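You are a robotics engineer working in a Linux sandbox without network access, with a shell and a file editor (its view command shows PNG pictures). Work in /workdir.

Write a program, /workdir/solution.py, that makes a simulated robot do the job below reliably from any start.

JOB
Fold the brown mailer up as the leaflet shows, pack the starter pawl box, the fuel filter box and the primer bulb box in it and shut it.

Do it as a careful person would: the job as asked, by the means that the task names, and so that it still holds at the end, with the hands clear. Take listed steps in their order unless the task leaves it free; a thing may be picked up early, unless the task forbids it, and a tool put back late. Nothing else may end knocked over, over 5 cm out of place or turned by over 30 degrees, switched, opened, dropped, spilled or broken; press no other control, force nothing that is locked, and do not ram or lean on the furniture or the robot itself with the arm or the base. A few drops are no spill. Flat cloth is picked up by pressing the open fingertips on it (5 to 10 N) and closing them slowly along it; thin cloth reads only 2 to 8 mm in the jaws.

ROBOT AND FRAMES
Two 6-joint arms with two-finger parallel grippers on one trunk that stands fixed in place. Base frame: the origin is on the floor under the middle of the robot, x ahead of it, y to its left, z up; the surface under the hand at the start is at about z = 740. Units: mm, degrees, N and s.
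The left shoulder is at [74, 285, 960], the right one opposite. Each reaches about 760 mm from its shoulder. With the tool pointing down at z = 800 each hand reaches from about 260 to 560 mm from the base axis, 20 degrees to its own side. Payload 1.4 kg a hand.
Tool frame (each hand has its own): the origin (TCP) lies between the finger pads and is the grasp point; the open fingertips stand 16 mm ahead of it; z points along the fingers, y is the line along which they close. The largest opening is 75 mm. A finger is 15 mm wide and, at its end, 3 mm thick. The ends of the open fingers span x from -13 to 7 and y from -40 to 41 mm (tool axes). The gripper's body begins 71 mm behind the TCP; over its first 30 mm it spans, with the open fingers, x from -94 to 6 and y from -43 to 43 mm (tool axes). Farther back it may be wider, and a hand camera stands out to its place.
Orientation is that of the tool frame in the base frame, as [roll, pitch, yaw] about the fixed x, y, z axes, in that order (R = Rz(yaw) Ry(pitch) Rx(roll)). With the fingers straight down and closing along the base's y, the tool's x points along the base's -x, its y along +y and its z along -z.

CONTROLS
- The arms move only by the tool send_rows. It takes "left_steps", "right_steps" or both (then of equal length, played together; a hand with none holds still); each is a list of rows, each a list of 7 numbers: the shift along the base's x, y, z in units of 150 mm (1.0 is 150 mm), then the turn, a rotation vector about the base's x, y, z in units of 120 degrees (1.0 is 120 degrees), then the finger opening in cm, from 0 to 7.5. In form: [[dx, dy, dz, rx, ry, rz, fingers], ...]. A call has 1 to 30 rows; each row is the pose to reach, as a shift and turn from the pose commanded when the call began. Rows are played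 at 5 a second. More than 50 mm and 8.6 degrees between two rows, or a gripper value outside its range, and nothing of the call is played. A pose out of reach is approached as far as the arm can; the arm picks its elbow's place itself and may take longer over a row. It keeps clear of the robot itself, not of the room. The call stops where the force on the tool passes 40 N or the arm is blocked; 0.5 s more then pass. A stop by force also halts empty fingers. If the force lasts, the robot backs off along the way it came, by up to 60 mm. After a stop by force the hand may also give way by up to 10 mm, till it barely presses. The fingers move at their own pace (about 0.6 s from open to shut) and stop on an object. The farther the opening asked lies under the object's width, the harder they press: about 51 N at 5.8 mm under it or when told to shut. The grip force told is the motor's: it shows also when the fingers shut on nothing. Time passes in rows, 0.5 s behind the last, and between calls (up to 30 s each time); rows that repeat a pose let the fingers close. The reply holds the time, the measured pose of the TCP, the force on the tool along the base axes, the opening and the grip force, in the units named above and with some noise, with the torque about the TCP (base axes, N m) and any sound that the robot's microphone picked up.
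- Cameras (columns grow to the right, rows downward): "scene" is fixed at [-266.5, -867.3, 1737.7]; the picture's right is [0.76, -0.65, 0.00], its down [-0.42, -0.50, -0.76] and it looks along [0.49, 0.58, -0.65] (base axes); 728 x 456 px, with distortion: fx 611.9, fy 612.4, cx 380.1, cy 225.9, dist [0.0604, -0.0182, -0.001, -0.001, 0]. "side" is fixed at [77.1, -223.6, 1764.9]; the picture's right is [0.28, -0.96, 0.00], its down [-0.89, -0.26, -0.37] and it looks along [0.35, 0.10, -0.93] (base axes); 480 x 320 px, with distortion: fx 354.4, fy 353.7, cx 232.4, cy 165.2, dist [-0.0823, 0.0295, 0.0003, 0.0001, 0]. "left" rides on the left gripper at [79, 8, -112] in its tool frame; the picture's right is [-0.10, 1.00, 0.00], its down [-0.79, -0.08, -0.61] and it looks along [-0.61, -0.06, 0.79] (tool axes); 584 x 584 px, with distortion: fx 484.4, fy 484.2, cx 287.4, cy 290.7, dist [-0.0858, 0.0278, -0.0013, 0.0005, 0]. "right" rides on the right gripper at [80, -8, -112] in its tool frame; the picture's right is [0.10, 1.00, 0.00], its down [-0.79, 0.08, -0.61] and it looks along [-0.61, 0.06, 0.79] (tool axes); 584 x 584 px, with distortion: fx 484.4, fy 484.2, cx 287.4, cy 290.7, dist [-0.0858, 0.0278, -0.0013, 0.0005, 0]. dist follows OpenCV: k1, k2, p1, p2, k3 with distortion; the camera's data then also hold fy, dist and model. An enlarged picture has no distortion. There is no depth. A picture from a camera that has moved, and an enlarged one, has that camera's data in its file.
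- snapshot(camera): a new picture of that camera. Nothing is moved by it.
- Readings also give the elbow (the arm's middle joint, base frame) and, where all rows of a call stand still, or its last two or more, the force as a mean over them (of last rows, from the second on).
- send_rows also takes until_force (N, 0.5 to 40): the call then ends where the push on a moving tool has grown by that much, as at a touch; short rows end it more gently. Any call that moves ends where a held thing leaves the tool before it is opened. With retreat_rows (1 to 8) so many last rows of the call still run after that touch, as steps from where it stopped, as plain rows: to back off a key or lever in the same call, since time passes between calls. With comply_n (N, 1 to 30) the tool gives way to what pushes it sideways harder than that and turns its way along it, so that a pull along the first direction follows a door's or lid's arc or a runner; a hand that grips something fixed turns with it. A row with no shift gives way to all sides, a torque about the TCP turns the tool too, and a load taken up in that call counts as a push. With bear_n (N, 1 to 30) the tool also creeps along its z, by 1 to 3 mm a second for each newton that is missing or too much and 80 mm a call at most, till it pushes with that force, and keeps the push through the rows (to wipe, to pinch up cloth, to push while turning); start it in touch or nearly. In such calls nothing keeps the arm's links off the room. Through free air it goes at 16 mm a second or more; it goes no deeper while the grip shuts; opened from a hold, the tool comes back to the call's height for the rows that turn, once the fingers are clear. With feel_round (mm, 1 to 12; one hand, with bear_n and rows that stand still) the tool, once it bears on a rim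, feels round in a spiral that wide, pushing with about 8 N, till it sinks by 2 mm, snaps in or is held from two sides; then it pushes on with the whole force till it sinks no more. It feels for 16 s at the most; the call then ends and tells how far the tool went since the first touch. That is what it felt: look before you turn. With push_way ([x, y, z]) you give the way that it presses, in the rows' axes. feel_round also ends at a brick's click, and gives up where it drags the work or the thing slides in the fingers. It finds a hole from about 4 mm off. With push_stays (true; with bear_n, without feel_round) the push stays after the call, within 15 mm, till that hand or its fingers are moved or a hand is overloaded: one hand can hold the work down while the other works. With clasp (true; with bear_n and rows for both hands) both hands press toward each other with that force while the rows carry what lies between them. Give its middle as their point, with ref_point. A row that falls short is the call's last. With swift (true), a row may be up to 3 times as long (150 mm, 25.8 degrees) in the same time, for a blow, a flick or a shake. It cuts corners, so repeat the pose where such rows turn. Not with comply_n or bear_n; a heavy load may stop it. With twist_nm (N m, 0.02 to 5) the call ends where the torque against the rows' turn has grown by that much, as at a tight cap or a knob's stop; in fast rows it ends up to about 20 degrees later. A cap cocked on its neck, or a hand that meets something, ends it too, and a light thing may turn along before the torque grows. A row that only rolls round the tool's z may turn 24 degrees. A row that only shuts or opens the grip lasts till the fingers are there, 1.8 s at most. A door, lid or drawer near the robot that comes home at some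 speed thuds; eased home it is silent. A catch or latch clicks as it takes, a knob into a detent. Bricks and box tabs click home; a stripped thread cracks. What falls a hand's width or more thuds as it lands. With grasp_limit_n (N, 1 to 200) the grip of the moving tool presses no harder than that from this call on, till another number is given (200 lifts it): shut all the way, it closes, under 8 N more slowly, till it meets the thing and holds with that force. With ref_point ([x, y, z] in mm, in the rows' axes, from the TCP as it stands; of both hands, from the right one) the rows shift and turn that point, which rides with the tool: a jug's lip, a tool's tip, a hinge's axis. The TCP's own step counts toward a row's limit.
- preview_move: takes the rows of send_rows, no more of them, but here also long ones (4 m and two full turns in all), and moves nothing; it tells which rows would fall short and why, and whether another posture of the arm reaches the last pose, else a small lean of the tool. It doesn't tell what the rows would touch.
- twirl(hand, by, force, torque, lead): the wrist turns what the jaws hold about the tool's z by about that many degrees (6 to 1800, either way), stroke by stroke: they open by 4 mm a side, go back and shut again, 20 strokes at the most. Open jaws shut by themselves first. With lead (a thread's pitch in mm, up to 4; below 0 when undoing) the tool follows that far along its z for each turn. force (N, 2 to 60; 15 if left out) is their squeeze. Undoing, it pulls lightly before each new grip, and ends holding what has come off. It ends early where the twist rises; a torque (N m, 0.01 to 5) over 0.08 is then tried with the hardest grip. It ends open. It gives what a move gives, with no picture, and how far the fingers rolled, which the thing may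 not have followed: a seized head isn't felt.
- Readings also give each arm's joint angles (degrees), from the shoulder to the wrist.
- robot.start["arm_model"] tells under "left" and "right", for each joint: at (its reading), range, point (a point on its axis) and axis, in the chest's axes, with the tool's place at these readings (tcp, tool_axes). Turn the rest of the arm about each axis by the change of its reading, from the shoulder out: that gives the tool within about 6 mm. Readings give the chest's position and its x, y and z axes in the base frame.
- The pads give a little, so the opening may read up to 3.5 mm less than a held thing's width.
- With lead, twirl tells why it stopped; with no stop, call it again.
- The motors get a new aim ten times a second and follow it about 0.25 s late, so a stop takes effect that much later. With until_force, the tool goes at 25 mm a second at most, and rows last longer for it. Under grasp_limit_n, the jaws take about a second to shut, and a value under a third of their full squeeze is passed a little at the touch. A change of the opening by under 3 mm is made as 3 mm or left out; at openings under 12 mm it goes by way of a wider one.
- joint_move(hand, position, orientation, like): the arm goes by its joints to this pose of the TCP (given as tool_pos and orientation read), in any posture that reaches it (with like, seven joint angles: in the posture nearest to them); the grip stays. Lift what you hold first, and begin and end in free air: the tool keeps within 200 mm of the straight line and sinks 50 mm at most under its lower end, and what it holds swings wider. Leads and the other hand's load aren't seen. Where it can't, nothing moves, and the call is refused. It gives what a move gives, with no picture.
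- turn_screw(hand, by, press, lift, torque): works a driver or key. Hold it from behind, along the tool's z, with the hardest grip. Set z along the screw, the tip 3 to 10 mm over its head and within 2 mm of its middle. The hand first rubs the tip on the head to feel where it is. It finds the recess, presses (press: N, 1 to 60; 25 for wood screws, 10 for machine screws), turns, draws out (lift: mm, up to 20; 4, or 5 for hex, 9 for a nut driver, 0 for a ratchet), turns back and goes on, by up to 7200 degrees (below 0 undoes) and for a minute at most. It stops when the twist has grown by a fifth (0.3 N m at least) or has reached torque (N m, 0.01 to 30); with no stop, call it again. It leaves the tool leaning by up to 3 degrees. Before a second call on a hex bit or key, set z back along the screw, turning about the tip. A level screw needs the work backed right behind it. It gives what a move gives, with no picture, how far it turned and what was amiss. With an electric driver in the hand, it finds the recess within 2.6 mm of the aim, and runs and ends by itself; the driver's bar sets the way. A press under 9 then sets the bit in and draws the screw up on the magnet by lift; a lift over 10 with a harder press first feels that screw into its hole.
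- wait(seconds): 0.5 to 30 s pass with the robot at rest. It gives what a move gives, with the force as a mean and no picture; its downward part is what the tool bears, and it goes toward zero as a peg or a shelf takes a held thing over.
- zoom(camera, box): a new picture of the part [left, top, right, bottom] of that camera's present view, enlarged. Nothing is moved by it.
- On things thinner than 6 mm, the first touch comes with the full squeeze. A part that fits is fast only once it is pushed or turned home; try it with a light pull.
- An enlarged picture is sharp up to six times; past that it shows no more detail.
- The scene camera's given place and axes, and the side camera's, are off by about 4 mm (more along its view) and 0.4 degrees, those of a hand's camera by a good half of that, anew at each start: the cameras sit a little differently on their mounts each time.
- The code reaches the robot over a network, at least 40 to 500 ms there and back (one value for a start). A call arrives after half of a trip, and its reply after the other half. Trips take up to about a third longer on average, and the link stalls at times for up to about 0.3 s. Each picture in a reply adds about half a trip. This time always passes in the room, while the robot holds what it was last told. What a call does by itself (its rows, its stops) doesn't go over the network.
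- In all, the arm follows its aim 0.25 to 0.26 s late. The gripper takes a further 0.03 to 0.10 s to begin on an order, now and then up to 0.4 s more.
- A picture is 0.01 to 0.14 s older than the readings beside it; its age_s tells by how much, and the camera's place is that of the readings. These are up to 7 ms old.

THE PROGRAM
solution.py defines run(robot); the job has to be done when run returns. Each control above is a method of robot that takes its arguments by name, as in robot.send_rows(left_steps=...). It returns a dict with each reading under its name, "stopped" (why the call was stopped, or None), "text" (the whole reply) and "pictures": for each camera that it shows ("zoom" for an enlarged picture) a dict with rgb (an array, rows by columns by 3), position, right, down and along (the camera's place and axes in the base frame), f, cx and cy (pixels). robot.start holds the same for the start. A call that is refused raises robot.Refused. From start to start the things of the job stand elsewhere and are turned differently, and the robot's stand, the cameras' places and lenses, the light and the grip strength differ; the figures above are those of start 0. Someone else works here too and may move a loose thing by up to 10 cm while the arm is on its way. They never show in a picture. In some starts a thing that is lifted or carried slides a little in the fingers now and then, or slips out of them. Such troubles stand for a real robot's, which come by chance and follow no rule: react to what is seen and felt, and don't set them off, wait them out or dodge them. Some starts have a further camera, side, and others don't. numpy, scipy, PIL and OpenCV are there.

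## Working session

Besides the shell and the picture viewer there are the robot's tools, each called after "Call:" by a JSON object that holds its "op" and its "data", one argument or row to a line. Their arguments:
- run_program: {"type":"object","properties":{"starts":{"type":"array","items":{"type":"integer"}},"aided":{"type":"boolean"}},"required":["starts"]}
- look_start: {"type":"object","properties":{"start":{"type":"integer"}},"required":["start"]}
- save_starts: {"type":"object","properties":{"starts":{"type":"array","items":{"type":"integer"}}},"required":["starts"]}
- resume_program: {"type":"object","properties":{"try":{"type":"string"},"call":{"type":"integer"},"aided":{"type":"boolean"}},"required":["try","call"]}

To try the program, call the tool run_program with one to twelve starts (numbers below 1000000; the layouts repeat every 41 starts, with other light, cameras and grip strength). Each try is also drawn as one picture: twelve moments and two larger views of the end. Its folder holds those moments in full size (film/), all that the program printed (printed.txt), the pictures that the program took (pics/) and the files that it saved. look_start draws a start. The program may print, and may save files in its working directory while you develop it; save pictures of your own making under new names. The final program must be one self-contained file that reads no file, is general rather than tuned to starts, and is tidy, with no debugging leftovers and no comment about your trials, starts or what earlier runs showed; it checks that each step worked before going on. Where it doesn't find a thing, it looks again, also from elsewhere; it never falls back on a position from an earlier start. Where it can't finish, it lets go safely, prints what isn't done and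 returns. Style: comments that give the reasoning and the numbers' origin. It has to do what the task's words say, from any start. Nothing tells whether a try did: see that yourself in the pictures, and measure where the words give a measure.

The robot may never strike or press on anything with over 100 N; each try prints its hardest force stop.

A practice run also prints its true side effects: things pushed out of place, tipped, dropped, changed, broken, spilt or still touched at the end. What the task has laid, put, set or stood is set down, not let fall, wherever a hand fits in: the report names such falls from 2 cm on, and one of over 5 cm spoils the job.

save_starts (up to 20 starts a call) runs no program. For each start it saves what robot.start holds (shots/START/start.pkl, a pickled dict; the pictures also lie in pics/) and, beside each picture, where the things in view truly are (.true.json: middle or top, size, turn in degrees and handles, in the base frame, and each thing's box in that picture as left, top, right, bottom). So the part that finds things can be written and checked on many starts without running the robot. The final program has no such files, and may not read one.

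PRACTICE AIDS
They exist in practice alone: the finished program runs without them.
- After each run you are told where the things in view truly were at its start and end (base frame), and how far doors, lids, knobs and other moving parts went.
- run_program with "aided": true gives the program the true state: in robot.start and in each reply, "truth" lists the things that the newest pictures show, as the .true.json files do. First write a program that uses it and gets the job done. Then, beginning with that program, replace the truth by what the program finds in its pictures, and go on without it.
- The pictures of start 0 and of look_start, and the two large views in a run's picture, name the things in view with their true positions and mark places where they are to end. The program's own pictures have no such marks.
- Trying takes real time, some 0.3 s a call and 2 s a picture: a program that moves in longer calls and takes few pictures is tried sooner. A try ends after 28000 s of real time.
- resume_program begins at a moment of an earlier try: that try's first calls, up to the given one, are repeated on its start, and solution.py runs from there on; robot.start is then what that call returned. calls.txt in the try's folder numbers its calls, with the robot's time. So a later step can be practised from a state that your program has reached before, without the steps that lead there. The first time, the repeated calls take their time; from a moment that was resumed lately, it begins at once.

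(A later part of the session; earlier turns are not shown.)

```bash
cd /workdir && cat src/c_card.py src/e_box.py src/f_job.py
```

```text
# ---------------------------------------------------------------- the mailer's shape

# Mailer frame: origin under the middle of the floor panel, u to the right, v to the back, z up. Outlines and creases
# were measured in pictures of the flat blank. Each entry: parent, a point of the crease, the way the panel extends
# from it, and its outline.
THICK = 3.0
MID = THICK / 2


def mirrored(half):
    return half + [(-u, v) for u, v in half[::-1] if u]


def panel_table():
    table = {
        "floor": (None, (0, 0), (0, 0), [(98.3, -56.6), (98.3, 56.6), (-98.3, 56.6), (-98.3, -56.6)]),
        "front": ("floor", (0, -56.5), (0, -1), mirrored([(0, -108.5), (5.3, -110), (9.2, -113.8), (10.7, -119.2), (95.1, -119.2), (95.1, -56.6)])),
        "back": ("floor", (0, 56.5), (0, 1), mirrored([(95.1, 56.6), (95.1, 119.6)])),
        "lid": ("back", (0, 119.6), (0, 1), mirrored([(87.6, 119.6), (87.6, 229.2)])),
        "tuck": ("lid", (0, 229.2), (0, 1), mirrored([(82.5, 229.2), (82.5, 264.2), (81.2, 272.2), (76.3, 279.4), (68.8, 284.1), (61.3, 285.5)])),
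    }
    for s, tag in ((1, "R"), (-1, "L")):
        def add(name, parent, crease, outline):
            points = [(s * u, v) for u, v in outline]
            table[name + tag] = (parent, (s * crease, 0), (s, 0), points if s > 0 else points[::-1])

        ear = [(95.1, 59.8), (143.3, 59.8), (146.8, 63.6), (146.8, 101.2), (122.2, 115.2), (95.1, 117.5)]
        inner = [(168.2, -53.4), (228.7, -50.7), (228.7, -40.5), (231.4, -38.6), (231.4, -20.4), (228.7, -18.6)]
        add("outer", "floor", 98.3, [(98.3, -56.8), (103.3, -57.7), (161.2, -57.7), (161.2, 57.7), (103.3, 57.7), (98.3, 56.8)])
        add("top", "outer" + tag, 161.2, [(161.2, -53.7), (168.2, -53.4), (168.2, 53.4), (161.2, 53.7)])
        add("inner", "top" + tag, 168.2, inner + [(u, -v) for u, v in inner[::-1]])
        add("backear", "back", 94.9, ear)
        add("frontear", "front", 94.9, [(u, -v) for u, v in ear[::-1]])
        add("wing", "lid", 87.0, [(87.6, 122.2), (95.3, 123.3), (105.3, 127.7), (114.5, 134.2), (123.1, 142.8), (132, 154.4),
                                  (140.8, 168.7), (140.8, 203.2), (87.6, 222.2)])
    return table


def panel_points(outline, spacing):
    """Points along a panel's border and all over it, on its middle plane."""
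    outline = np.array(outline, np.float32)
    border = [np.linspace(a, b, int(np.linalg.norm(b - a) / spacing) + 2) for a, b in zip(outline, np.roll(outline, -1, 0))]
    grid = np.mgrid[-235:235:spacing, -120:290:spacing].reshape(2, -1).T
    points = np.vstack(border + [p for p in grid if cv2.pointPolygonTest(outline, tuple(map(float, p)), False) > 0])
    return np.c_[points, np.full(len(points), MID)]


PANELS = panel_table()
PANEL_POINTS = {name: panel_points(panel[3], 8) for name, panel in PANELS.items()}


class Mailer:
    """Where the mailer lies and how far each crease is bent."""

    def __init__(self, x, y, yaw, angles=None):
        self.x, self.y, self.yaw = x, y, yaw
        self.angles = dict.fromkeys(PANELS, 0.0) | (angles or {})
        self.axes = turn(UP, yaw)

    def at(self, u, v, z=0.0):
        return np.array([self.x, self.y, BENCH]) + self.axes @ [u, v, z]

    def way(self, u, v, z=0.0):
        return self.axes @ [u, v, z]

    def local(self, P):
        return (np.asarray(P, float) - self.at(0, 0)) @ self.axes

    def frames(self):
        """For each panel the turn and shift that take its flat (u, v, z) to the room."""
        out = {}
        for name, (parent, crease, outward, _) in PANELS.items():
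            if parent is None:
                out[name] = self.axes, self.at(0, 0)
                continue
            R, t = out[parent]
            bend = turn([outward[1], -outward[0], 0], self.angles[name])
            pivot = np.array([*crease, MID])
            out[name] = R @ bend, t + R @ (pivot - bend @ pivot)
        return out

    def points(self):
        return np.vstack([PANEL_POINTS[name] @ R.T + shift for name, (R, shift) in self.frames().items()])


# ---------------------------------------------------------------- the parts boxes

class Box:
    """A parts box lying on a face: its middle, the heading of its long side, and its length, width and height."""

    def __init__(self, x, y, yaw, size, base=BENCH):
        self.centre, self.yaw, self.size = np.array([x, y, base + size[2] / 2]), yaw, np.array(size, float)
        self.axes = turn(UP, yaw)

    def points(self):
        grid = np.mgrid[-.5:.5:7j, -.5:.5:3j, -.5:.5:3j].reshape(3, -1).T
        return self.centre + (grid * self.size) @ self.axes.T

    def grip(self, pitch, end):
        """Fingertip pose that holds the box across its width, the hand leaning toward one end with its camera."""
        way = end * self.axes[:, 0]
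        return self.centre - 8 * sind(pitch) * way + (5 + 6 * abs(sind(pitch)) - self.size[2] / 2) * UP, leaning(way, pitch, way)


# ---------------------------------------------------------------- the job

POKE = 4.0  # the opening for pushing: nearly shut, but with no squeeze that could nip the card
TOUCH = 5.0  # from the middle of the fingertips to the middle plane of a panel that they push


def leaning(way, degrees, camera):
    """Tool axes for a hand that leans from its fingertips toward `way`, with its camera on the side `camera`."""
    return tool_axes(-cosd(degrees) * UP - sind(degrees) * unit(way), x=camera)


class Crease:
    """A panel's crease. Places are given by how far out from it they are and how far above the parent's outer face."""

    def __init__(self, mailer, panel, aside=0.0):
        parent, point, outward, _ = PANELS[panel]
        R, shift = mailer.frames()[parent]
        self.out, self.up, self.along = R @ [*outward, 0], R[:, 2], R @ [abs(outward[1]), abs(outward[0]), 0]
        self.origin = shift + R @ [*point, 0] + aside * self.along

    def leaning(self, degrees):
        """Tool axes for a hand that leans outward, square to the crease, with its camera toward the robot."""
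        return leaning(self.out, degrees, self.along * np.sign(self.along @ BACKWARD))

    def at(self, out, up):
        return self.origin + self.way(out, up)

    def way(self, out, up):
        return out * self.out + up * self.up

    def polar(self, radius, angle, behind=0.0):
        """A point on the panel when bent by `angle`, or `behind` its middle plane on the outer side."""
        return self.at(0, MID) + self.turned(radius, behind, angle)

    def turned(self, radial, behind, angle):
        return self.way(radial * cosd(angle) + behind * sind(angle), radial * sind(angle) - behind * cosd(angle))

    def angle_at(self, P, behind=0.0):
        """How far the panel is bent when it touches P."""
        d = P - self.at(0, MID)
        out, up = d @ self.out, d @ self.up
        return wrap(np.degrees(np.arctan2(up, out) + np.arcsin(behind / max(np.hypot(out, up), 10))) - 90) + 90


class Job:
    def __init__(self, robot):
        self.rig = Rig(robot)
        self.mailer = None
        self.samples, self.boxes = [], {}

    def rest(self, name):
        side = self.rig.arms[name].side
        return Step([250, 430 * side, BENCH + 200], leaning([-1, 0, 0], 10, [-1, -.3 * side, 0]), OPEN)

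    def park(self, *names):
        for name in names:
            self.travel(name, self.rest(name))

    def room(self, name, opening):
        """A function that tells how much room (mm) the arm has at given joint angles."""
        arm, other = self.rig.arms[name], self.rig.arms["left" if name == "right" else "right"]
        things = cKDTree(np.vstack([self.mailer.points()] + [box.points() for box in self.boxes.values()]))
        others, sizes = map(np.concatenate, zip(*(arm_balls(other.side, q, other.gap) for q in (other.q, other.aim))))

        def room(q):
            centres, radii = arm_balls(arm.side, q + arm.model.zero, opening)
            centres = centres + arm.model.pose(q)[0] - chain(arm.side, q + arm.model.zero)[0]
            apart = np.linalg.norm(centres[:, None] - others, axis=2) - sizes - 15
            free = np.minimum(np.minimum(things.query(centres)[0], centres[:, 2] - BENCH), apart.min(1))
            return min((free - radii).min(), body_clearance(arm.side, q) + 5)
        return room

    def travel(self, name, step, pause=0):
        """Go through free air to `step`, by the shortest of a few routes that keeps clear of everything known."""
        arm = self.rig.arms[name]
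        ends = self.rig.leg(name, step)
        room = self.room(name, max(end.opening for end in ends))
        first, last = (self.rig.solve(name, end.P, end.R) for end in ends)

        def detours(end):
            steps = [Step(end.P + shift, end.R, end.opening) for up in (0, 45, 100, 170)
                     for shift in ([0, 0, up], [-60, 0, up], [0, 90 * arm.side, up], [-90, 120 * arm.side, up])]
            return [(s, q) for s in steps for q in [arm.model.joints(s.P, s.R)] if margin(q) > 0]

        def least(a, b, enough=20.0):
            """The least room on a leg; near the route's ends no more is asked than they have themselves."""
            count = int(np.degrees(abs(b - a).max()) / 4) + 2
            return min(min(room(q), enough) - min(enough, *(r + 1.5 * np.degrees(abs(q - end).max()) for r, end in tight))
                       for q in np.linspace(a, b, count))

        tight = [(room(q), q) for q in (first, last)]
        starts, goals = ([(s, q, least(q, end)) for s, q in detours(e)] for e, end in zip(ends, (first, last)))
        routes = sorted(((a, b) for a in starts for b in goals), key=lambda r: np.abs(np.diff([first, r[0][1], r[1][1], last], axis=0)).max(1).sum()
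                        + 1e-4 * np.linalg.norm([r[0][0].P - ends[0].P, r[1][0].P - ends[1].P]))
        best = -np.inf, [ends[1]]
        for a, b in routes:
            score = min(a[2], b[2])
            if score > best[0]:
                score = min(score, least(a[1], b[1]))
                best = max(best, (score, [s for s, end in zip((a[0], b[0]), ends) if any(s.P != end.P)] + [ends[1]]), key=lambda r: r[0])
            if best[0] > -2:
                break
        self.log('travel', name, best[0], len(best[1]), [r for r, q in tight])
        self.rig.move(**{name: best[1]}, by_joints=True, speed=40, pause=pause)

    def hand_view(self, name):
        arm = self.rig.arms[name]
        view = View(self.rig.robot.snapshot(camera=name)["pictures"][name])
        view.hide_own_fingers(*arm.read_pose, arm.gap)
        return view

    def look_at(self, name, target, sight, distance):
        """Bring the hand's camera `distance` from `target`, looking along `sight`, and take a picture."""
        arm, room = self.rig.arms[name], self.room(name, OPEN)
        sight, choices = unit(sight), []
        for heading in range(0, 360, 15):
            # the camera sees best over the fingertips, 28 degrees off the tool's z
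            R = tool_axes(sight, x=[cosd(heading), sind(heading), 0]) @ turn([0, 1, 0], 24)
            P = target - distance * sight - R @ [80, 8 * arm.side, -128]
            q = arm.model.joints(P, R)
            if margin(q) > 3:
                choices.append((min(room(q), 30) - 8 * abs(q - arm.q).max(), Step(P, R, OPEN)))
        if not choices:
            return None
        self.travel(name, max(choices, key=lambda choice: choice[0])[1], pause=2)
        return self.hand_view(name)

    def survey_poses(self, name, count):
        """Hand poses that look at the flat blank and differ as much as can be in their joint angles."""
        arm, m = self.rig.arms[name], self.mailer
        random = np.random.default_rng(0)
        found = []
        for _ in range(4000):
            P = m.at(random.uniform(-200, 200), random.uniform(-150, 230), random.uniform(55, 150))
            heading = np.radians(random.uniform(-120, 120) - 30 * arm.side)
            R = tool_axes([random.uniform(-.2, 1), -arm.side * random.uniform(-.3, 1.3), -1], x=[-np.cos(heading), -np.sin(heading), 0])
            camera, sight = P + R @ [80, 0, -128], R @ [-.61, 0, .79]
            body = P + np.array([[-94, 43, -87], [-94, -43, -87], [105, 0, -128], [-44, 0, -200]]) @ R.T
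            if sight[2] > -.7 or body[:, 0].min() < 200 or body[:, 2].min() < BENCH + 80 or np.linalg.norm((body - m.at(0, 0))[:, :2], axis=1).max() > 300:
                continue
            seen = ((np.c_[BORDER, np.zeros(len(BORDER))][::20] - m.local(camera)) @ m.axes.T) @ np.stack([R @ [-.79, 0, -.61], R[:, 1], sight], 1)
            seen = seen[:, :2] / seen[:, 2:]
            seen = seen[(seen[:, 0] > -.55) & (seen[:, 0] < -.08) & (abs(seen[:, 1]) < .55)]
            q = arm.model.joints(P, R)
            if len(seen) >= 22 and seen.std(0).min() > .09 and margin(q) > 5 and (P[1] - m.y) * arm.side > -80:
                found.append((q, Step(P, R, OPEN)))
            if len(found) == 80:
                break
        joints = np.array([q for q, _ in found]) / np.radians([20, 20, 25, 30, 25, 70])
        chosen = [int(np.linalg.norm(joints - joints.mean(0), axis=1).argmin())]
        while len(chosen) < min(count, len(found)):
            chosen.append(int(np.linalg.norm(joints[:, None] - joints[chosen], axis=2).min(1).argmax()))
        return [found[i][1] for i in sorted(chosen, key=lambda i: joints[i, 5])]

    def survey(self, spread=(6, 6, .6)):
        """Look at the flat blank from many hand poses and learn from it where the hands truly are."""
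        for name in HANDS:
            arm = self.rig.arms[name]
            for step in self.survey_poses(name, 8):
                self.rig.move(**{name: step}, by_joints=True, speed=35, pause=1)
                view = self.hand_view(name)
                fit = camera_over_blank(view, self.mailer)
                if fit is not None:
                    self.samples.append(Sample(arm, view, fit, fingertip_rays(view, *arm.read_pose, arm.gap)))
            self.park(name)
        self.mailer, misfit = calibrate(self.rig.arms, self.samples, self.mailer, spread)
        print("survey", [s.name[0] for s in self.samples], misfit)

    def best_axes(self, name, places, choices):
        """Of several tool orientations, the one that keeps the arm farthest from its limits at all the places."""
        model = self.rig.arms[name].model
        return max(choices, key=lambda R: min(margin(model.joints(P, R)) for P in places))
```

```bash
cd /workdir && cat src/g_fold.py src/h_lid.py src/i_pack.py dev/harness.py dev/mk.sh dev/show.sh; cat /tmp/e.py
```

```text
    # ------------------------------------------------------------ basic moves on the card

    def approach(self, name, P, R, opening, height=60.0, finger=0):
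        """Come over P through free air and down to just above it."""
        self.travel(name, Step(P + height * UP, R, opening, finger=finger))
        self.rig.move(**{name: Step(P + 10 * UP, finger=finger)})
        self.rig.settle(name)

    def hold(self, name, P, R, push, opening=POKE, height=90.0):
        """Come down on P and keep pressing there, so that the mailer stays put."""
        self.approach(name, P, R, opening, height)
        self.rig.move(**{name: [Step(P), Step(P, push=push)]}, speed=12, pause=1)

    def crack(self, name, crease, radius, top, squeeze, lift):
        """Bend a flat flap up by friction, so that it keeps a gap to the bench. Tells the angle it got to.

        One finger stands on the bench and presses its pad against the flap's cut edge. The pad must be nearly
        upright to meet the 3 mm edge at its foot; a lean of 4 degrees just keeps the other finger off the card.
        """
        rig, arm = self.rig, self.rig.arms[name]
        R = crease.leaning(4)
        outer = np.sign(R[:, 1] @ crease.out)
        self.approach(name, crease.at(radius + 12, 0), R, 70, 40, outer)
        rig.move(**{name: [Step(crease.at(radius + 12, 0), push=-3 * UP, finger=outer),
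                           Step(crease.at(radius, 0), push=crease.way(-squeeze, -4), finger=outer)]}, speed=8, pause=1)
        self.note('edge', name)
        best = 0.0
        for angle in np.arange(5, top + 25, 5):
            rig.move(**{name: Step(crease.polar(radius, angle, 1), push=crease.turned(-squeeze, -lift * min(1, .17 + angle / 15), angle), finger=outer)}, speed=10)
            P, R = arm.pose()
            tip = P + outer * arm.gap / 2 * R[:, 1]
            reached, held = crease.angle_at(tip, 1), np.linalg.norm(tip - crease.at(0, MID)) > radius - 14
            self.note(f'crack {angle} {reached:.0f} r{np.linalg.norm(tip - crease.at(0, MID)):.1f}', name)
            best = max(best, reached) if held else best
            if reached > top or not held:
                break
        if held:
            rig.move(**{name: [Step(crease.polar(radius, reached, 1), finger=outer), Step(crease.polar(radius + 20, reached), finger=outer)]})
        else:
            rig.move(**{name: [Step(tip + 25 * UP, finger=outer), Step(crease.at(radius + 12, (tip - crease.origin) @ UP + 30), finger=outer)]})
        return best

    def get_under(self, name, crease, radius, depth, top, squeeze, lift):
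        """Bring the shut fingertips `depth` under a flap that lies on the bench."""
        rig = self.rig
        for attempt in range(4):
            if self.crack(name, crease, radius, top, squeeze, lift) < top - 6 and attempt % 2 == 0:
                continue
            rig.move(**{name: [Step(crease.at(radius + 24, 50), crease.leaning(52), 0), Step(crease.at(radius + 17, 12))]})
            rig.move(**{name: [Step(crease.at(radius + 15, 2), push=-2 * UP), Step(crease.at(radius - depth, 2), push=crease.way(-3, -2))]}, speed=10)
            self.note('under', name)
            if rig.miss(name) @ crease.out < depth - 1:
                return
            rig.move(**{name: [Step(crease.at(radius + 15, 3)), Step(crease.at(radius + 20, 40))]})
        raise Trouble("a flap could not be lifted off the bench")

    def sweep(self, name, crease, path, moment, most=14.0):
        """Push a panel round its crease. `path` lists radius, angle and tool axes.

        The arm is soft, so each step is sent with the force that the last one turned out to need.
        """
        rig, arm = self.rig, self.rig.arms[name]
        for radius, angle, R in path:
            normal = crease.turned(0, -1, angle)
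            rig.move(**{name: Step(crease.polar(radius, angle, TOUCH), R, push=moment / radius * normal)}, speed=14)
            lag = -rig.miss(name) @ normal
            self.note(f'sweep {radius:.0f} {angle:.0f} M{moment:.0f} lag {lag:.1f} at {crease.angle_at(arm.pose()[0], TOUCH):.0f}', name)
            moment = np.clip(moment + .7 * lag / arm.give(normal) * radius, 0, most * radius)
        return crease.angle_at(arm.pose()[0], TOUCH)

    def pinch_pose(self, mailer, aside, camera):
        """Fingertips astride the standing front wall, 28 mm down from its top."""
        crease = Crease(mailer, "front", aside)
        angle = mailer.angles["front"]
        return crease.polar(35, angle), leaning(crease.out, 90 - angle, camera * crease.along)

    def carry(self, goal):
        """Take the mailer by its front wall and slide it toward `goal`, as far as one hold allows."""
        rig, m = self.rig, self.mailer
        change = np.array([goal.x - m.x, goal.y - m.y, wrap(goal.yaw - m.yaw)])
        stages = [Mailer(*([m.x, m.y, m.yaw] + f * change), m.angles) for f in np.linspace(0, 1, 11)]

        def merit(choice):
            arm, room = rig.arms[choice[0]], []
            for stage in stages:
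                q = arm.model.joints(*self.pinch_pose(stage, *choice[1:]))
                if margin(q) < 6 or body_clearance(arm.side, q) < 12 or (stage.at(0, -1) - stage.at(0, 0))[1] * arm.side < -.75:
                    break
                room.append(margin(q))
            return len(room), min(room, default=0)

        choice = max(((name, aside, camera) for name in HANDS for aside in (-45, 45) for camera in (-1, 1)), key=merit)
        name, count = choice[0], merit(choice)[0]
        poses = [self.pinch_pose(stage, *choice[1:]) for stage in stages[:count]]
        P, R = poses[0]
        self.travel(name, Step(P + 50 * UP, R, 40))
        rig.move(**{name: Step(P)})
        rig.settle(name)
        rig.move(**{name: Step(opening=0)}, grasp_limit_n=25, pause=4)
        self.note(f'pinched {choice} {count}', name)
        rig.move(**{name: [Step(P + 3 * UP, R) for P, R in poses]}, speed=18)
        rig.settle(name)
        self.note('carried', name)
        self.mailer = stages[count - 1]
        rig.move(**{name: Step(opening=30)}, pause=1)
        rig.move(**{name: Step(poses[-1][0] + 70 * UP)})
        self.park(name)
        return count == len(stages)

    def lift_off(self, name):
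        P = self.rig.arms[name].step.P
        self.rig.move(**{name: [Step(P), Step(P + 100 * UP)]})

    def pinch(self, name, start, hold, squeeze):
        """Come astride a standing panel along the fingers, shut them on it, lead it to `hold` and press there."""
        rig = self.rig
        self.travel(name, Step(start.P - 60 * start.R[:, 2], start.R, start.opening))
        rig.move(**{name: start})
        rig.move(**{name: Step(opening=0)}, grasp_limit_n=squeeze, pause=3)
        self.note('pinched', name)
        rig.move(**{name: [Step(hold.P, hold.R), hold]}, speed=14)
        self.note('holding', name)

    def let_go(self, name, opening=OPEN):
        step = self.rig.arms[name].step
        self.rig.move(**{name: [Step(step.P), Step(opening=opening), Step(), Step(), Step(step.P - 70 * step.R[:, 2])]})

    def hold_wall(self, name, low=False):
        """Hold the mailer by its front wall, near the hand's own end; that also stands the wall upright.

        A low hand leans far out and leaves the room over the mailer to the other one.
        """
        m, s = self.mailer, -self.rig.arms[name].side
        aside, up, lean, force = (56, 44, 40, 9) if low else (65, 32, 15, 15)
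        P, R = m.at(s * aside, -56.5, up), leaning(m.way(s, 0), lean, m.way(s, 0))
        self.pinch(name, Step(P + m.way(0, -up * cosd(m.angles["front"])), R, 30 if low else 50), Step(P, R, push=-force * UP), 50)
        m.angles["front"] = 90
        m.x, m.y = m.at(0, self.rig.miss(name) @ m.way(0, 1))[:2]

    def hold_lid(self, name):
        """Hold the mailer by the upper corner of its lid and press down through it, the back wall nearly upright.

        The open jaws first come round the wing, and the far finger draws it up from wherever it leans.
        """
        rig, m, s = self.rig, self.mailer, -self.rig.arms[name].side

        def grip(back, aside, up, tilt, ahead=0.0, **options):
            crease = Crease(Mailer(m.x, m.y, m.yaw, m.angles | {"back": back}), "lid", s * aside)
            R = turn(m.way(-1, 0), tilt) @ leaning(m.way(s, 0), 50, m.way(s, 0))
            return Step(crease.polar(up, m.angles["lid"]) - m.way(0, ahead), R, **options)

        wide = grip(68, 120, 62, 0, opening=OPEN)
        self.travel(name, Step(wide.P + m.way(s * 45, 0, 15), wide.R, OPEN))
        rig.move(**{name: [wide, grip(83, 120, 62, 0, 36)]}, speed=14)
        self.note('drawn', name)
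        rig.move(**{name: [grip(82, 120, 62, 6), grip(82, 68, 80, 8 - m.angles["lid"])]})
        rig.move(**{name: Step(opening=0)}, grasp_limit_n=40, pause=3)
        self.note('pinched', name)
        tilt = 3 - m.angles["lid"]
        rig.move(**{name: [grip(82, 68, 80, tilt + 5, push=-4 * UP), grip(87, 68, 80, tilt, push=-10 * UP)]}, speed=10)
        self.note('holding', name)
        m.angles["back"] = 87

    def stand_front(self, name):
        """Push the front wall upright; its worn crease then keeps it within a few degrees of that."""
        m, s = self.mailer, -self.rig.arms[name].side
        crease = Crease(m, "front", s * 70)
        self.travel(name, Step(crease.polar(42, 45, 10) + 25 * UP + m.way(0, -20), self.side_axes(name, 40, 50), 0))
        self.rig.move(**{name: [Step(crease.polar(42, 45, 8)), Step(crease.polar(42, 70, 8)), Step(crease.polar(42, 89, 7), push=crease.turned(0, -1.5, 90))]}, speed=14)
        self.note('nudged', name)
        self.rig.move(**{name: Step(crease.polar(48, 55, 8))})
        m.angles["front"] = 84

    def side_axes(self, name, lean, forward):
        """Tool axes that lean out to the hand's own side of the mailer, turned by `forward` toward its front."""
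        m, s = self.mailer, -self.rig.arms[name].side
        return leaning(m.way(s * cosd(forward), -sind(forward)), lean, m.way(-s * sind(forward), -cosd(forward)))

    def fold_ear(self, name, wall):
        """Push an ear round until it nearly lies against its wall; it springs back to about a right angle."""
        rig, m = self.rig, self.mailer
        ear = wall + "ear" + ("R" if name == "right" else "L")
        crease = Crease(m, ear, 73 if wall == "back" else -84)
        lean, forward = (50, [10, 20, 55]) if wall == "back" else (40, [0, 5, 10])
        path = [Step(crease.polar(38, a, 8), self.side_axes(name, lean, np.interp(a, [0, 70, 165], forward)), push=crease.turned(0, -f, a))
                for a, f in ((-15, 0), (10, 2), (35, 3), (60, 2.5), (85, 2), (110, 1.6), (135, 1.6), (158, 1.8))]
        start = crease.at(40, -28) + 6 * UP
        self.travel(name, Step(start + 45 * crease.out + 15 * UP, path[0].R, 0))
        rig.move(**{name: Step(start)})
        self.note('start', name)
        for step in path:
            rig.move(**{name: step}, speed=12)
            self.note(f'{ear} {crease.angle_at(rig.arms[name].pose()[0], 8):.0f}', name)
        rig.move(**{name: [Step(crease.polar(40, 140, 8)), Step(crease.polar(40, 130, 8) + 55 * UP), Step(m.at(-rig.arms[name].side * 170, -20, 110))]})
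        m.angles[ear] = 86
        self.note('done', name)

    def scoop(self, name, crease, radius, squeeze, lift):
        """Lift a flat flap by friction on its cut edge, and lean the finger until it slips underneath."""
        rig, arm = self.rig, self.rig.arms[name]
        R = crease.leaning(4)
        outer = np.sign(R[:, 1] @ crease.out)
        self.approach(name, crease.at(radius + 12, 0), R, 70, 40, outer)
        rig.move(**{name: [Step(crease.at(radius + 12, 0), push=-3 * UP, finger=outer),
                           Step(crease.at(radius, 0), push=crease.way(-squeeze, -4), finger=outer)]}, speed=8, pause=1)
        self.note('edge', name)
        for angle, lean, depth, share in ((5, 4, 0, 1), (10, 8, 1, 1), (15, 20, 4, .9), (20, 35, 12, .6), (26, 50, 22, .3)):
            rig.move(**{name: Step(crease.polar(radius - depth, angle, 1), crease.leaning(lean), finger=outer,
                                   push=crease.turned(-squeeze * share, -lift * min(1, .17 + angle / 15), angle))}, speed=14)
            self.note(f'scoop {angle}', name)
        return outer

    def raise_side(self, name):
        rig, tag = self.rig, "R" if name == "right" else "L"
        crease = Crease(self.mailer, "outer" + tag)
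        outer = self.scoop(name, crease, 130.4, 6, 2)
        rig.move(**{name: [Step(crease.polar(104, a, 1), crease.leaning(52), push=crease.turned(0, -1.5, a), finger=outer) for a in (40, 55, 70, 85)]}, speed=20)
        self.note('up', name)
        rig.move(**{name: [Step(crease.polar(r, a, 1), finger=outer) for r, a in ((105, 65), (115, 42), (160, 36))]}, speed=25)
        self.mailer.angles["outer" + tag] = 44
        self.note('back', name)

    def roll_side(self, name):
        rig, tag = self.rig, "R" if name == "right" else "L"
        crease = Crease(self.mailer, "outer" + tag, -24)

        def axes(lean):
            return crease.leaning(lean) @ turn([0, 1, 0], -22)

        inner = -np.sign(axes(0)[:, 1] @ crease.out)
        self.travel(name, Step(crease.polar(155, 28, 1), axes(48), 30, finger=inner))
        rig.move(**{name: [Step(crease.polar(108, a, 2), push=crease.turned(0, -f, a), finger=inner) for a, f in ((36, 0), (55, 1), (72, 1), (90, 1))]})
        self.note('up', name)
        for angle, lean, radius, force in ((110, 45, 42, 2.5), (130, 45, 42, 3), (150, 42, 40, 3), (180, 30, 40, 3), (205, 15, 40, 3), (230, 3, 40, 3), (255, 0, 38, 2)):
            strip = min(180, angle)
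            tip = crease.polar(63, 90) + crease.turned(7, 0, strip) + crease.turned(radius, 2, angle)
            opening = min(OPEN, (3 - (tip - crease.origin) @ crease.out) / cosd(lean)) if angle > 140 else 40
            rig.move(**{name: Step(tip, axes(lean), opening, crease.turned(0, -force, angle), inner)}, speed=12)
            self.note(f'roll {angle}', name)

    def lock_side(self, name):
        """Pinch the double wall, so that its tabs come over their slots, and drive them in. Tells the clicks heard.

        The tabs drag on the floor, so the first pinch is low down and hard. The wall then reads 9.3 mm; asking for 9
        gives a squeeze light enough for the pads to slide, and as they slide down they draw the inner wall with them.
        """
        rig, arm, tag = self.rig, self.rig.arms[name], "R" if name == "right" else "L"
        crease = Crease(self.mailer, "outer" + tag, -24)
        rig.heard.clear()
        rig.move(**{name: Step(crease.at(-13, 15), opening=32)}, speed=10)
        self.note('low', name)
        rig.move(**{name: Step(crease.at(-4, 17), opening=0)}, grasp_limit_n=200, pause=3)
        self.note(f'hard G{rig.reply[name + "_grip_force"]} o{arm.gap}', name)
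        rig.move(**{name: [Step(opening=13), Step(), Step(opening=9)]}, pause=2)
        grip = rig.reply[name + "_grip_force"]
        self.note(f'pinched G{grip} o{arm.gap}', name)
        rig.move(**{name: Step(crease.at(-4, 10), push=-min(22, 8 + .9 * grip) * UP)}, speed=12, pause=1)
        self.note('slid', name)
        P = arm.pose()[0]
        rig.move(**{name: [Step(P), Step(opening=24), Step()]})
        self.note('released', name)
        top = P + (BENCH + 66 - P[2]) * UP + 12 * crease.along - 2 * crease.out
        rig.move(**{name: [Step(P + (BENCH + 82 - P[2]) * UP), Step(top + 16 * UP, opening=0), Step()]})
        self.note('above', name)
        rig.move(**{name: [Step(top), Step(top, push=-17 * UP)]}, speed=10, pause=1)
        self.note('pressed', name)
        rig.move(**{name: [Step(top), Step(top + 40 * UP)]})
        self.mailer.angles.update({"outer" + tag: 90, "top" + tag: 90, "inner" + tag: 90, "frontear" + tag: 90, "backear" + tag: 90})

    # ------------------------------------------------------------ the lid

    def crimp(self, name, crease, R, path, gap):
        """Lead a flap round with one fingertip while the other finger stays behind the lid, then squeeze to `gap`.

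        `path` lists the flap's angle and the force it takes there.
        """
        rig, radius = self.rig, 44
        for angle, force in path:
            rig.move(**{name: Step(crease.polar(radius, angle, 3), R, radius * sind(max(angle, 90)) + 11, crease.turned(0, -force, angle),
                                   np.sign(R[:, 1] @ crease.up))}, speed=14)
            self.note(f'push {angle}', name)
        rig.move(**{name: Step(crease.at(-radius, gap / 2), opening=gap)}, grasp_limit_n=45, pause=4)
        self.note(f'crimped', name)

    def fold_wing(self, name):
        """Pushed from behind, the lid would give way before the wing; so the first bend is made by turning a pinch."""
        rig, m, s = self.rig, self.mailer, -self.rig.arms[name].side
        wing = "wing" + ("R" if name == "right" else "L")
        crease, R = Crease(m, wing, 178), leaning(m.way(s, 0), 68, m.way(s, 0))

        def pinched(angle, radius=16, **options):
            return Step(crease.polar(radius, angle), turn(cross(crease.out, crease.up), angle) @ R, **options)

        self.travel(name, pinched(0, 70, opening=50))
        rig.move(**{name: pinched(0)})
        rig.move(**{name: Step(opening=0)}, grasp_limit_n=30, pause=3)
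        self.note('pinched', name)
        for angle in (35, 70, 100, 75, 50):
            rig.move(**{name: pinched(angle)}, speed=20)
            self.note(f'turn {angle}', name)
        rig.move(**{name: [Step(opening=30), Step(), pinched(50, 72)]})
        self.note('released', name)
        crease = Crease(m, wing, 174)
        rig.move(**{name: Step(crease.at(72, 22), R, 55, finger=np.sign(R[:, 1] @ crease.up))})
        self.crimp(name, crease, R, ((30, 0), (55, 1), (80, 2), (105, 2), (125, 2), (142, 1.5)), 20)
        rig.move(**{name: Step(crease.at(-44, 33), opening=OPEN)}, pause=1)
        self.note('opened', name)
        rig.move(**{name: Step(crease.at(-44, 33) - 100 * R[:, 2])})
        m.angles[wing] = 90
        self.note('done', name)

    def fold_tuck(self, name):
        rig, m, s = self.rig, self.mailer, -self.rig.arms[name].side
        crease = Crease(m, "tuck", s * 25)

        def axes(angle):
            return turn(m.way(1, 0), angle + m.angles["lid"] + m.angles["back"] - 90) @ leaning(m.way(s, 0), 42, m.way(s, 0))

        self.travel(name, Step(crease.polar(30, 0) - 55 * axes(0)[:, 2], axes(0), 50))
        rig.move(**{name: Step(crease.polar(30, 0))})
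        rig.move(**{name: Step(opening=0)}, grasp_limit_n=50, pause=3)
        self.note('pinched', name)
        for angle, back in ((15, 2), (30, 2.5), (50, 2), (78, 1.7)):
            rig.move(**{name: Step(crease.polar(30, angle), axes(angle), push=m.way(0, back), moment=m.way(back * 110, 0))}, speed=18)
            self.note(f'turn {angle}', name)
        front = np.sign(axes(0)[:, 1] @ crease.up)
        for angle, hand, force in ((78, 70, 4.5), (95, 60, 5), (110, 55, 5), (125, 55, 5), (100, 55, 2), (65, 50, 0)):
            rig.move(**{name: Step(crease.polar(30, angle, 5), axes(hand), 30, crease.turned(0, -force, angle), -front)}, speed=12, pause=angle == 78)
            self.note(f'pad {angle}', name)
        rig.move(**{name: [Step(crease.polar(55, 55, 5), axes(50), finger=-front), Step(crease.polar(85, 55, 5), axes(35), finger=-front)]})
        m.angles["tuck"] = 68
        self.note('released', name)
        rig.move(**{name: Step(crease.at(48, 44), axes(0), 56, finger=front)})
        self.crimp(name, crease, axes(0), ((60, 0), (80, 1), (100, 2.5), (120, 3.5), (142, 3)), 0)

    def close_lid(self, name):
        rig, m, s = self.rig, self.mailer, -self.rig.arms[name].side
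        crease = Crease(m, "lid", s * 25)

        def axes(angle, aside=42):
            return turn(m.way(1, 0), angle) @ leaning(m.way(s, 0), aside, m.way(s, 0))

        for angle, moment in ((0, 0), (15, 280), (30, 350), (45, 300), (60, 250)):
            rig.move(**{name: Step(crease.polar(65, angle, -1.5), axes(angle), push=-5 * UP, moment=m.way(moment - 5 * 65 * sind(angle), 0))}, speed=18)
            self.note(f'lid {angle}', name)
        upper = -np.sign(axes(0)[:, 1] @ crease.up)
        for angle, raised in ((60, 0), (68, 15), (72, 30), (74, 50), (74, 70)):
            rig.move(**{name: Step(crease.polar(65, angle, 1.5), axes(angle - raised, 42 - .3 * raised), 12 + 50 * sind(raised), crease.turned(0, -3.5, angle), upper)}, speed=18)
            self.note(f'raise {raised}', name)
        for angle, force in ((80, 5), (90, 6), (90, 12), (90, 20)):
            rig.move(**{name: Step(crease.polar(65, angle, 1.5), opening=OPEN, push=-force * UP, finger=upper)}, speed=12)
            self.note(f'press {angle} {force}', name)
        self.lift_off(name)
        self.note('done', name)

    # ------------------------------------------------------------ the boxes

    def pick(self, name, key, pitch, end):
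        rig, box = self.rig, self.boxes[key]
        P, R = box.grip(pitch, end)
        self.travel(name, Step(P + 55 * UP, R, min(OPEN, box.size[1] + 28)))
        rig.move(**{name: Step(P + 25 * UP)})
        rig.settle(name)
        rig.move(**{name: Step(P)}, speed=12)
        rig.move(**{name: Step(opening=0)}, grasp_limit_n=12, pause=4)
        self.note(f'gripped {rig.arms[name].gap}', name)
        del self.boxes[key]
        rig.move(**{name: Step(P + 30 * UP)})

    def pack(self, name, key, size, aside, tilt):
        rig, m, arm = self.rig, self.mailer, self.rig.arms[name]
        box = Box(*m.at(aside, 7)[:2], m.yaw - 90, size, BENCH + THICK)
        P, R = box.grip(37, 1)
        lean = turn(m.way(0, -1), tilt)
        P, R = box.centre + lean @ (P - box.centre) + abs(sind(tilt)) * size[1] / 2 * UP, lean @ R
        above = P + m.way(-.2 * aside, -10, 80)
        rig.move(**{name: [Step(above + m.way(-arm.side * 190, -20, -45), R), Step(above + m.way(-arm.side * 170, -20)), Step(above)]}, speed=30)
        self.note('above', name)
        rig.move(**{name: Step(P + m.way(-.1 * aside, -3, 25))})
        rig.settle(name)
        self.note('in', name)
        rig.move(**{name: [Step(P + 4 * UP), Step(P, push=-1.5 * UP)]}, speed=10, pause=1)
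        self.note('down', name)
        rig.move(**{name: Step(P, opening=size[1] + 8)}, pause=2)
        self.note('open', name)
        rig.move(**{name: [Step(P + m.way(0, -6, 28)), Step(above + 20 * UP)]})
        self.note('out', name)


# ======== development harness
import pickle, base64, zlib, time
np.set_printoptions(precision=1, suppress=True, linewidth=200)
def print(*a):
    with open('log.txt','a') as f: f.write(' '.join(str(x) for x in a)+'\n')
def truth(r): return {t['name'].replace('brown mailer ','').replace('brown mailer','M'):t for t in r.get('truth',[])}
SHORT={'front wall':'F','back wall':'B','lid':'L','tuck flap':'T','right outer wall':'RO','right wall top':'RT','right inner wall':'RI','left outer wall':'LO','left wall top':'LT','left inner wall':'LI','right front ear':'RFe','right back ear':'RBe','left front ear':'LFe','left back ear':'LBe','right lid wing':'Rw','left lid wing':'Lw'}
def angles(r):
    t=truth(r); m=t.get('M',{})
    return f"M{[int(x) for x in m.get('centre',[])]} {m.get('yaw')} t{m.get('tilt')} "+' '.join(f"{SHORT[k]}={t[k]['now']:.1f}" for k in SHORT if k in t and abs(t[k]['now'])>0.4)
class Rec:
    def __init__(s,robot): s._r=robot; s.start=robot.start; s.Refused=robot.Refused; s.log=[('start',{},robot.start)]
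    def __getattr__(s,n):
        if n.startswith('__'): raise AttributeError(n)
        def f(**k):
            r=getattr(s._r,n)(**k); s.log.append((n,k,r)); return r
        return f
    def save(s): pickle.dump(s.log,open('rec.pkl','wb'))
def true_mailer(r,old=None):
    t=truth(r); m=t['M']; M=Mailer(*m['centre'][:2],m['yaw'],old and old.angles)
    for k,n in NAMES.items():
        if k in t: M.angles[n]=t[k]['now']
    return M
NAMES={'front wall':'front','back wall':'back','lid':'lid','tuck flap':'tuck','right outer wall':'outerR','right wall top':'topR','right inner wall':'innerR','left outer wall':'outerL','left wall top':'topL','left inner wall':'innerL','right front ear':'frontearR','right back ear':'backearR','left front ear':'frontearL','left back ear':'backearL','right lid wing':'wingR','left lid wing':'wingL'}
def dump(job,tag):
    r=job.rig.robot; job.rig.robot=None; rep=job.rig.reply; job.rig.reply=None
    def flat(o):
        if isinstance(o,(Rig,Arm,ArmModel,Step,Mailer,Sample,Job)): return {'__c':type(o).__name__,**{k:flat(v) for k,v in o.__dict__.items()}}
        if isinstance(o,dict): return {k:flat(v) for k,v in o.items()}
        if isinstance(o,list): return [flat(v) for v in o]
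        return o
    open(f'state_{tag}.txt','w').write(base64.b85encode(zlib.compress(pickle.dumps(flat(job)))).decode())
    job.rig.robot=r; job.rig.reply=rep; print('CHECKPOINT',tag,'clock',rep['clock'],'calls',len(r.log)-1)
def restore(robot,text):
    def un(o):
        if isinstance(o,dict) and '__c' in o:
            x=object.__new__(globals()[o['__c']]); x.__dict__.update({k:un(v) for k,v in o.items() if k!='__c'}); return x
        if isinstance(o,dict): return {k:un(v) for k,v in o.items()}
        if isinstance(o,list): return [un(v) for v in o]
        return o
    job=un(pickle.loads(zlib.decompress(base64.b85decode(text)))); fresh=Job(robot)
    for k,v in fresh.__dict__.items(): job.__dict__.setdefault(k,v)
    for k,v in fresh.rig.__dict__.items(): job.rig.__dict__.setdefault(k,v)
    for a in job.rig.arms.values(): a.step.push=np.r_[a.step.push,0,0,0][:6]
    job.rig.robot=robot; job.rig.reply=robot.start; return job
def say(job,tag,*hands):
    g=job.rig; m=job.mailer
    print(tag,*[f"{h[0]} {m.local(g.arms[h].pose()[0])} miss {g.miss(h)@m.axes} F{g.arms[h].push()@m.axes} o{g.arms[h].gap:.0f}" for h in hands],angles(g.reply),*g.heard); g.heard.clear()
def peek(job,X,half=70,cam='scene'):
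    v=View(PICS[cam]); c=v.project(X); H,W=v.rgb.shape[:2]; hw=half*W/H; c=np.clip(c,[hw,half],[W-hw,H-half])
    return job.rig.robot.zoom(camera=cam,box=[int(c[0]-hw),int(c[1]-half),int(c[0]+hw),int(c[1]+half)])
Job.note=lambda j,tag,*h: say(j,tag,*h)
FING=np.array([(0,2,-5,5),(-6,4,-22,10),(-8,9,-45,14),(-32,10,-52,13),(-10,13,-70,16),(-45,13,-70,16),(-80,13,-76,14)],float)
BODY=np.array([(-10,30,-92,17),(-10,-30,-92,17),(-78,30,-92,17),(-78,-30,-92,17),(-44,25,-95,21),(-44,-25,-95,21),(-82,0,-112,16),(-44,0,-125,30),(-44,0,-160,30),(20,2,-138,6),(50,5,-138,6),(86,8,-137,16)],float)
def balls(side,q,op):
    P,R,pts,ax=chain(side,q)
    b=np.vstack([(FING+[0,op/2,0,0])*[1,s,1,1] for s in(1,-1)]+[BODY*[1,side,1,1]])
    return np.vstack([P+b[:,:3]@R.T,pts[4],pts[4]+68*ax[4],pts[3],(pts[3]+pts[4])/2]),np.r_[b[:,3],36,33,42,36]
def armgap(ql,ol,qr,orr,fingers=True):
    c1,r1=balls(1,ql,ol); c2,r2=balls(-1,qr,orr); D=np.linalg.norm(c1[:,None]-c2,axis=2)-r1[:,None]-r2
    if not fingers: D[:14,:14]=999; D[[0,1,7,8]]=999; D[:,[0,1,7,8]]=999
    return D.min()
def posed(name,P,R,op,push=(0,0,0),finger=0):
    a=Arm(name); a.model=ArmModel(a.side,np.zeros(23)); q=inverse(a.side,np.asarray(P,float)-finger*op/2*R[:,1],R)
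    return None if q is None else (q,q+a.load(q,np.asarray(push,float))*(1/STIFFNESS+ArmModel(1).flex),op)
def report(l,r):
    if l is None or r is None: return 'unreachable'
    return f"margin {margin(l[0]):.0f}/{margin(l[1]):.0f} {margin(r[0]):.0f}/{margin(r[1]):.0f} body {body_clearance(1,l[1]):.0f} {body_clearance(-1,r[1]):.0f} gap real {armgap(l[0],l[2],r[0],r[2]):.0f} cmd {armgap(l[1],l[2],r[1],r[2],False):.0f}"
_old_lost=Rig.lost_track
def _lost(self,names):
    if 'held thing left' in str(self.reply['stopped']): return _old_lost(self,names)
    raise Trouble('STOP '+str(self.reply['stopped'])+str([l for l in self.reply['text'].split('\n') if 'reach' in l]))
Rig.lost_track=_lost
PICS={}
def run(robot):
    robot=Rec(robot)
    try:
        if 'STATE' in globals():
            j=restore(robot,STATE); PICS['scene']=robot.snapshot(camera='scene')['pictures']['scene']
        else: j=Job(robot); PICS['scene']=robot.start['pictures']['scene']
        experiment(robot,j,j.rig,j.mailer)
    except Exception:
        import traceback; print(traceback.format_exc()[-600:]); print(robot.log[-1][2]['text'][:400])
    for n,k,r in robot.log:
        r.pop('pictures',None) if n not in('snapshot','zoom','start') else None
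    robot.save()
def look(j,tag='',cam='side'):
    j.rig.robot.snapshot(camera=cam); j.rig.take(j.rig.robot.wait(seconds=.5)); j.mailer=true_mailer(j.rig.reply,j.mailer); say(j,tag)
def adopt(j):
    for n,a in j.rig.arms.items(): a.read(j.rig.reply)
Job.log=lambda j,*a: print(*[np.round(x,1) if isinstance(x,(float,list,np.ndarray)) else x for x in a])
#!/bin/bash
# mk.sh [run-prefix tag]
cd /workdir; cat src/*.py dev/harness.py /tmp/e.py > solution.py
if [ -n "$1" ]; then d=$(ls -d runs/$1* | head -1); echo "STATE='''$(cat $d/state_$2.txt)'''" >> solution.py; grep "CHECKPOINT $2 " $d/log.txt; tail -1 $d/calls.txt; fi
python3 -m py_compile solution.py
#!/bin/bash
d=$(ls -dt /workdir/runs/* | head -1); echo $d; date; cat $d/log.txt 2>/dev/null | sed -E 's/ (RT|RI|Rw|Lw|LT|LI|RO|LO|T|L|LBe|RBe)=-?[01]\.[0-9]//g; s/, 74[12]\]/]/; s/ t0//; s/\[ +/[/g; s/  +/ /g' | grep -v "${1:-zzzz}" | sed -E "s/ (${2:-zz})=[0-9.]+//g"
tail -5 $d/printed.txt
def experiment(robot,j,g,m):
    j.hold_wall('left'); j.fold_wing('right'); j.let_go('left',40); j.hold_wall('right',True); print(m.x,m.y); j.fold_wing('left'); dump(j,'wings')
    j.fold_tuck('left'); j.let_go('right',30); j.park('right'); dump(j,'tuck'); robot.zoom(camera='side',box=[130,90,250,190])
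    j.close_lid('left'); j.park('left'); look(j); robot.zoom(camera='side',box=[130,90,250,190])
```

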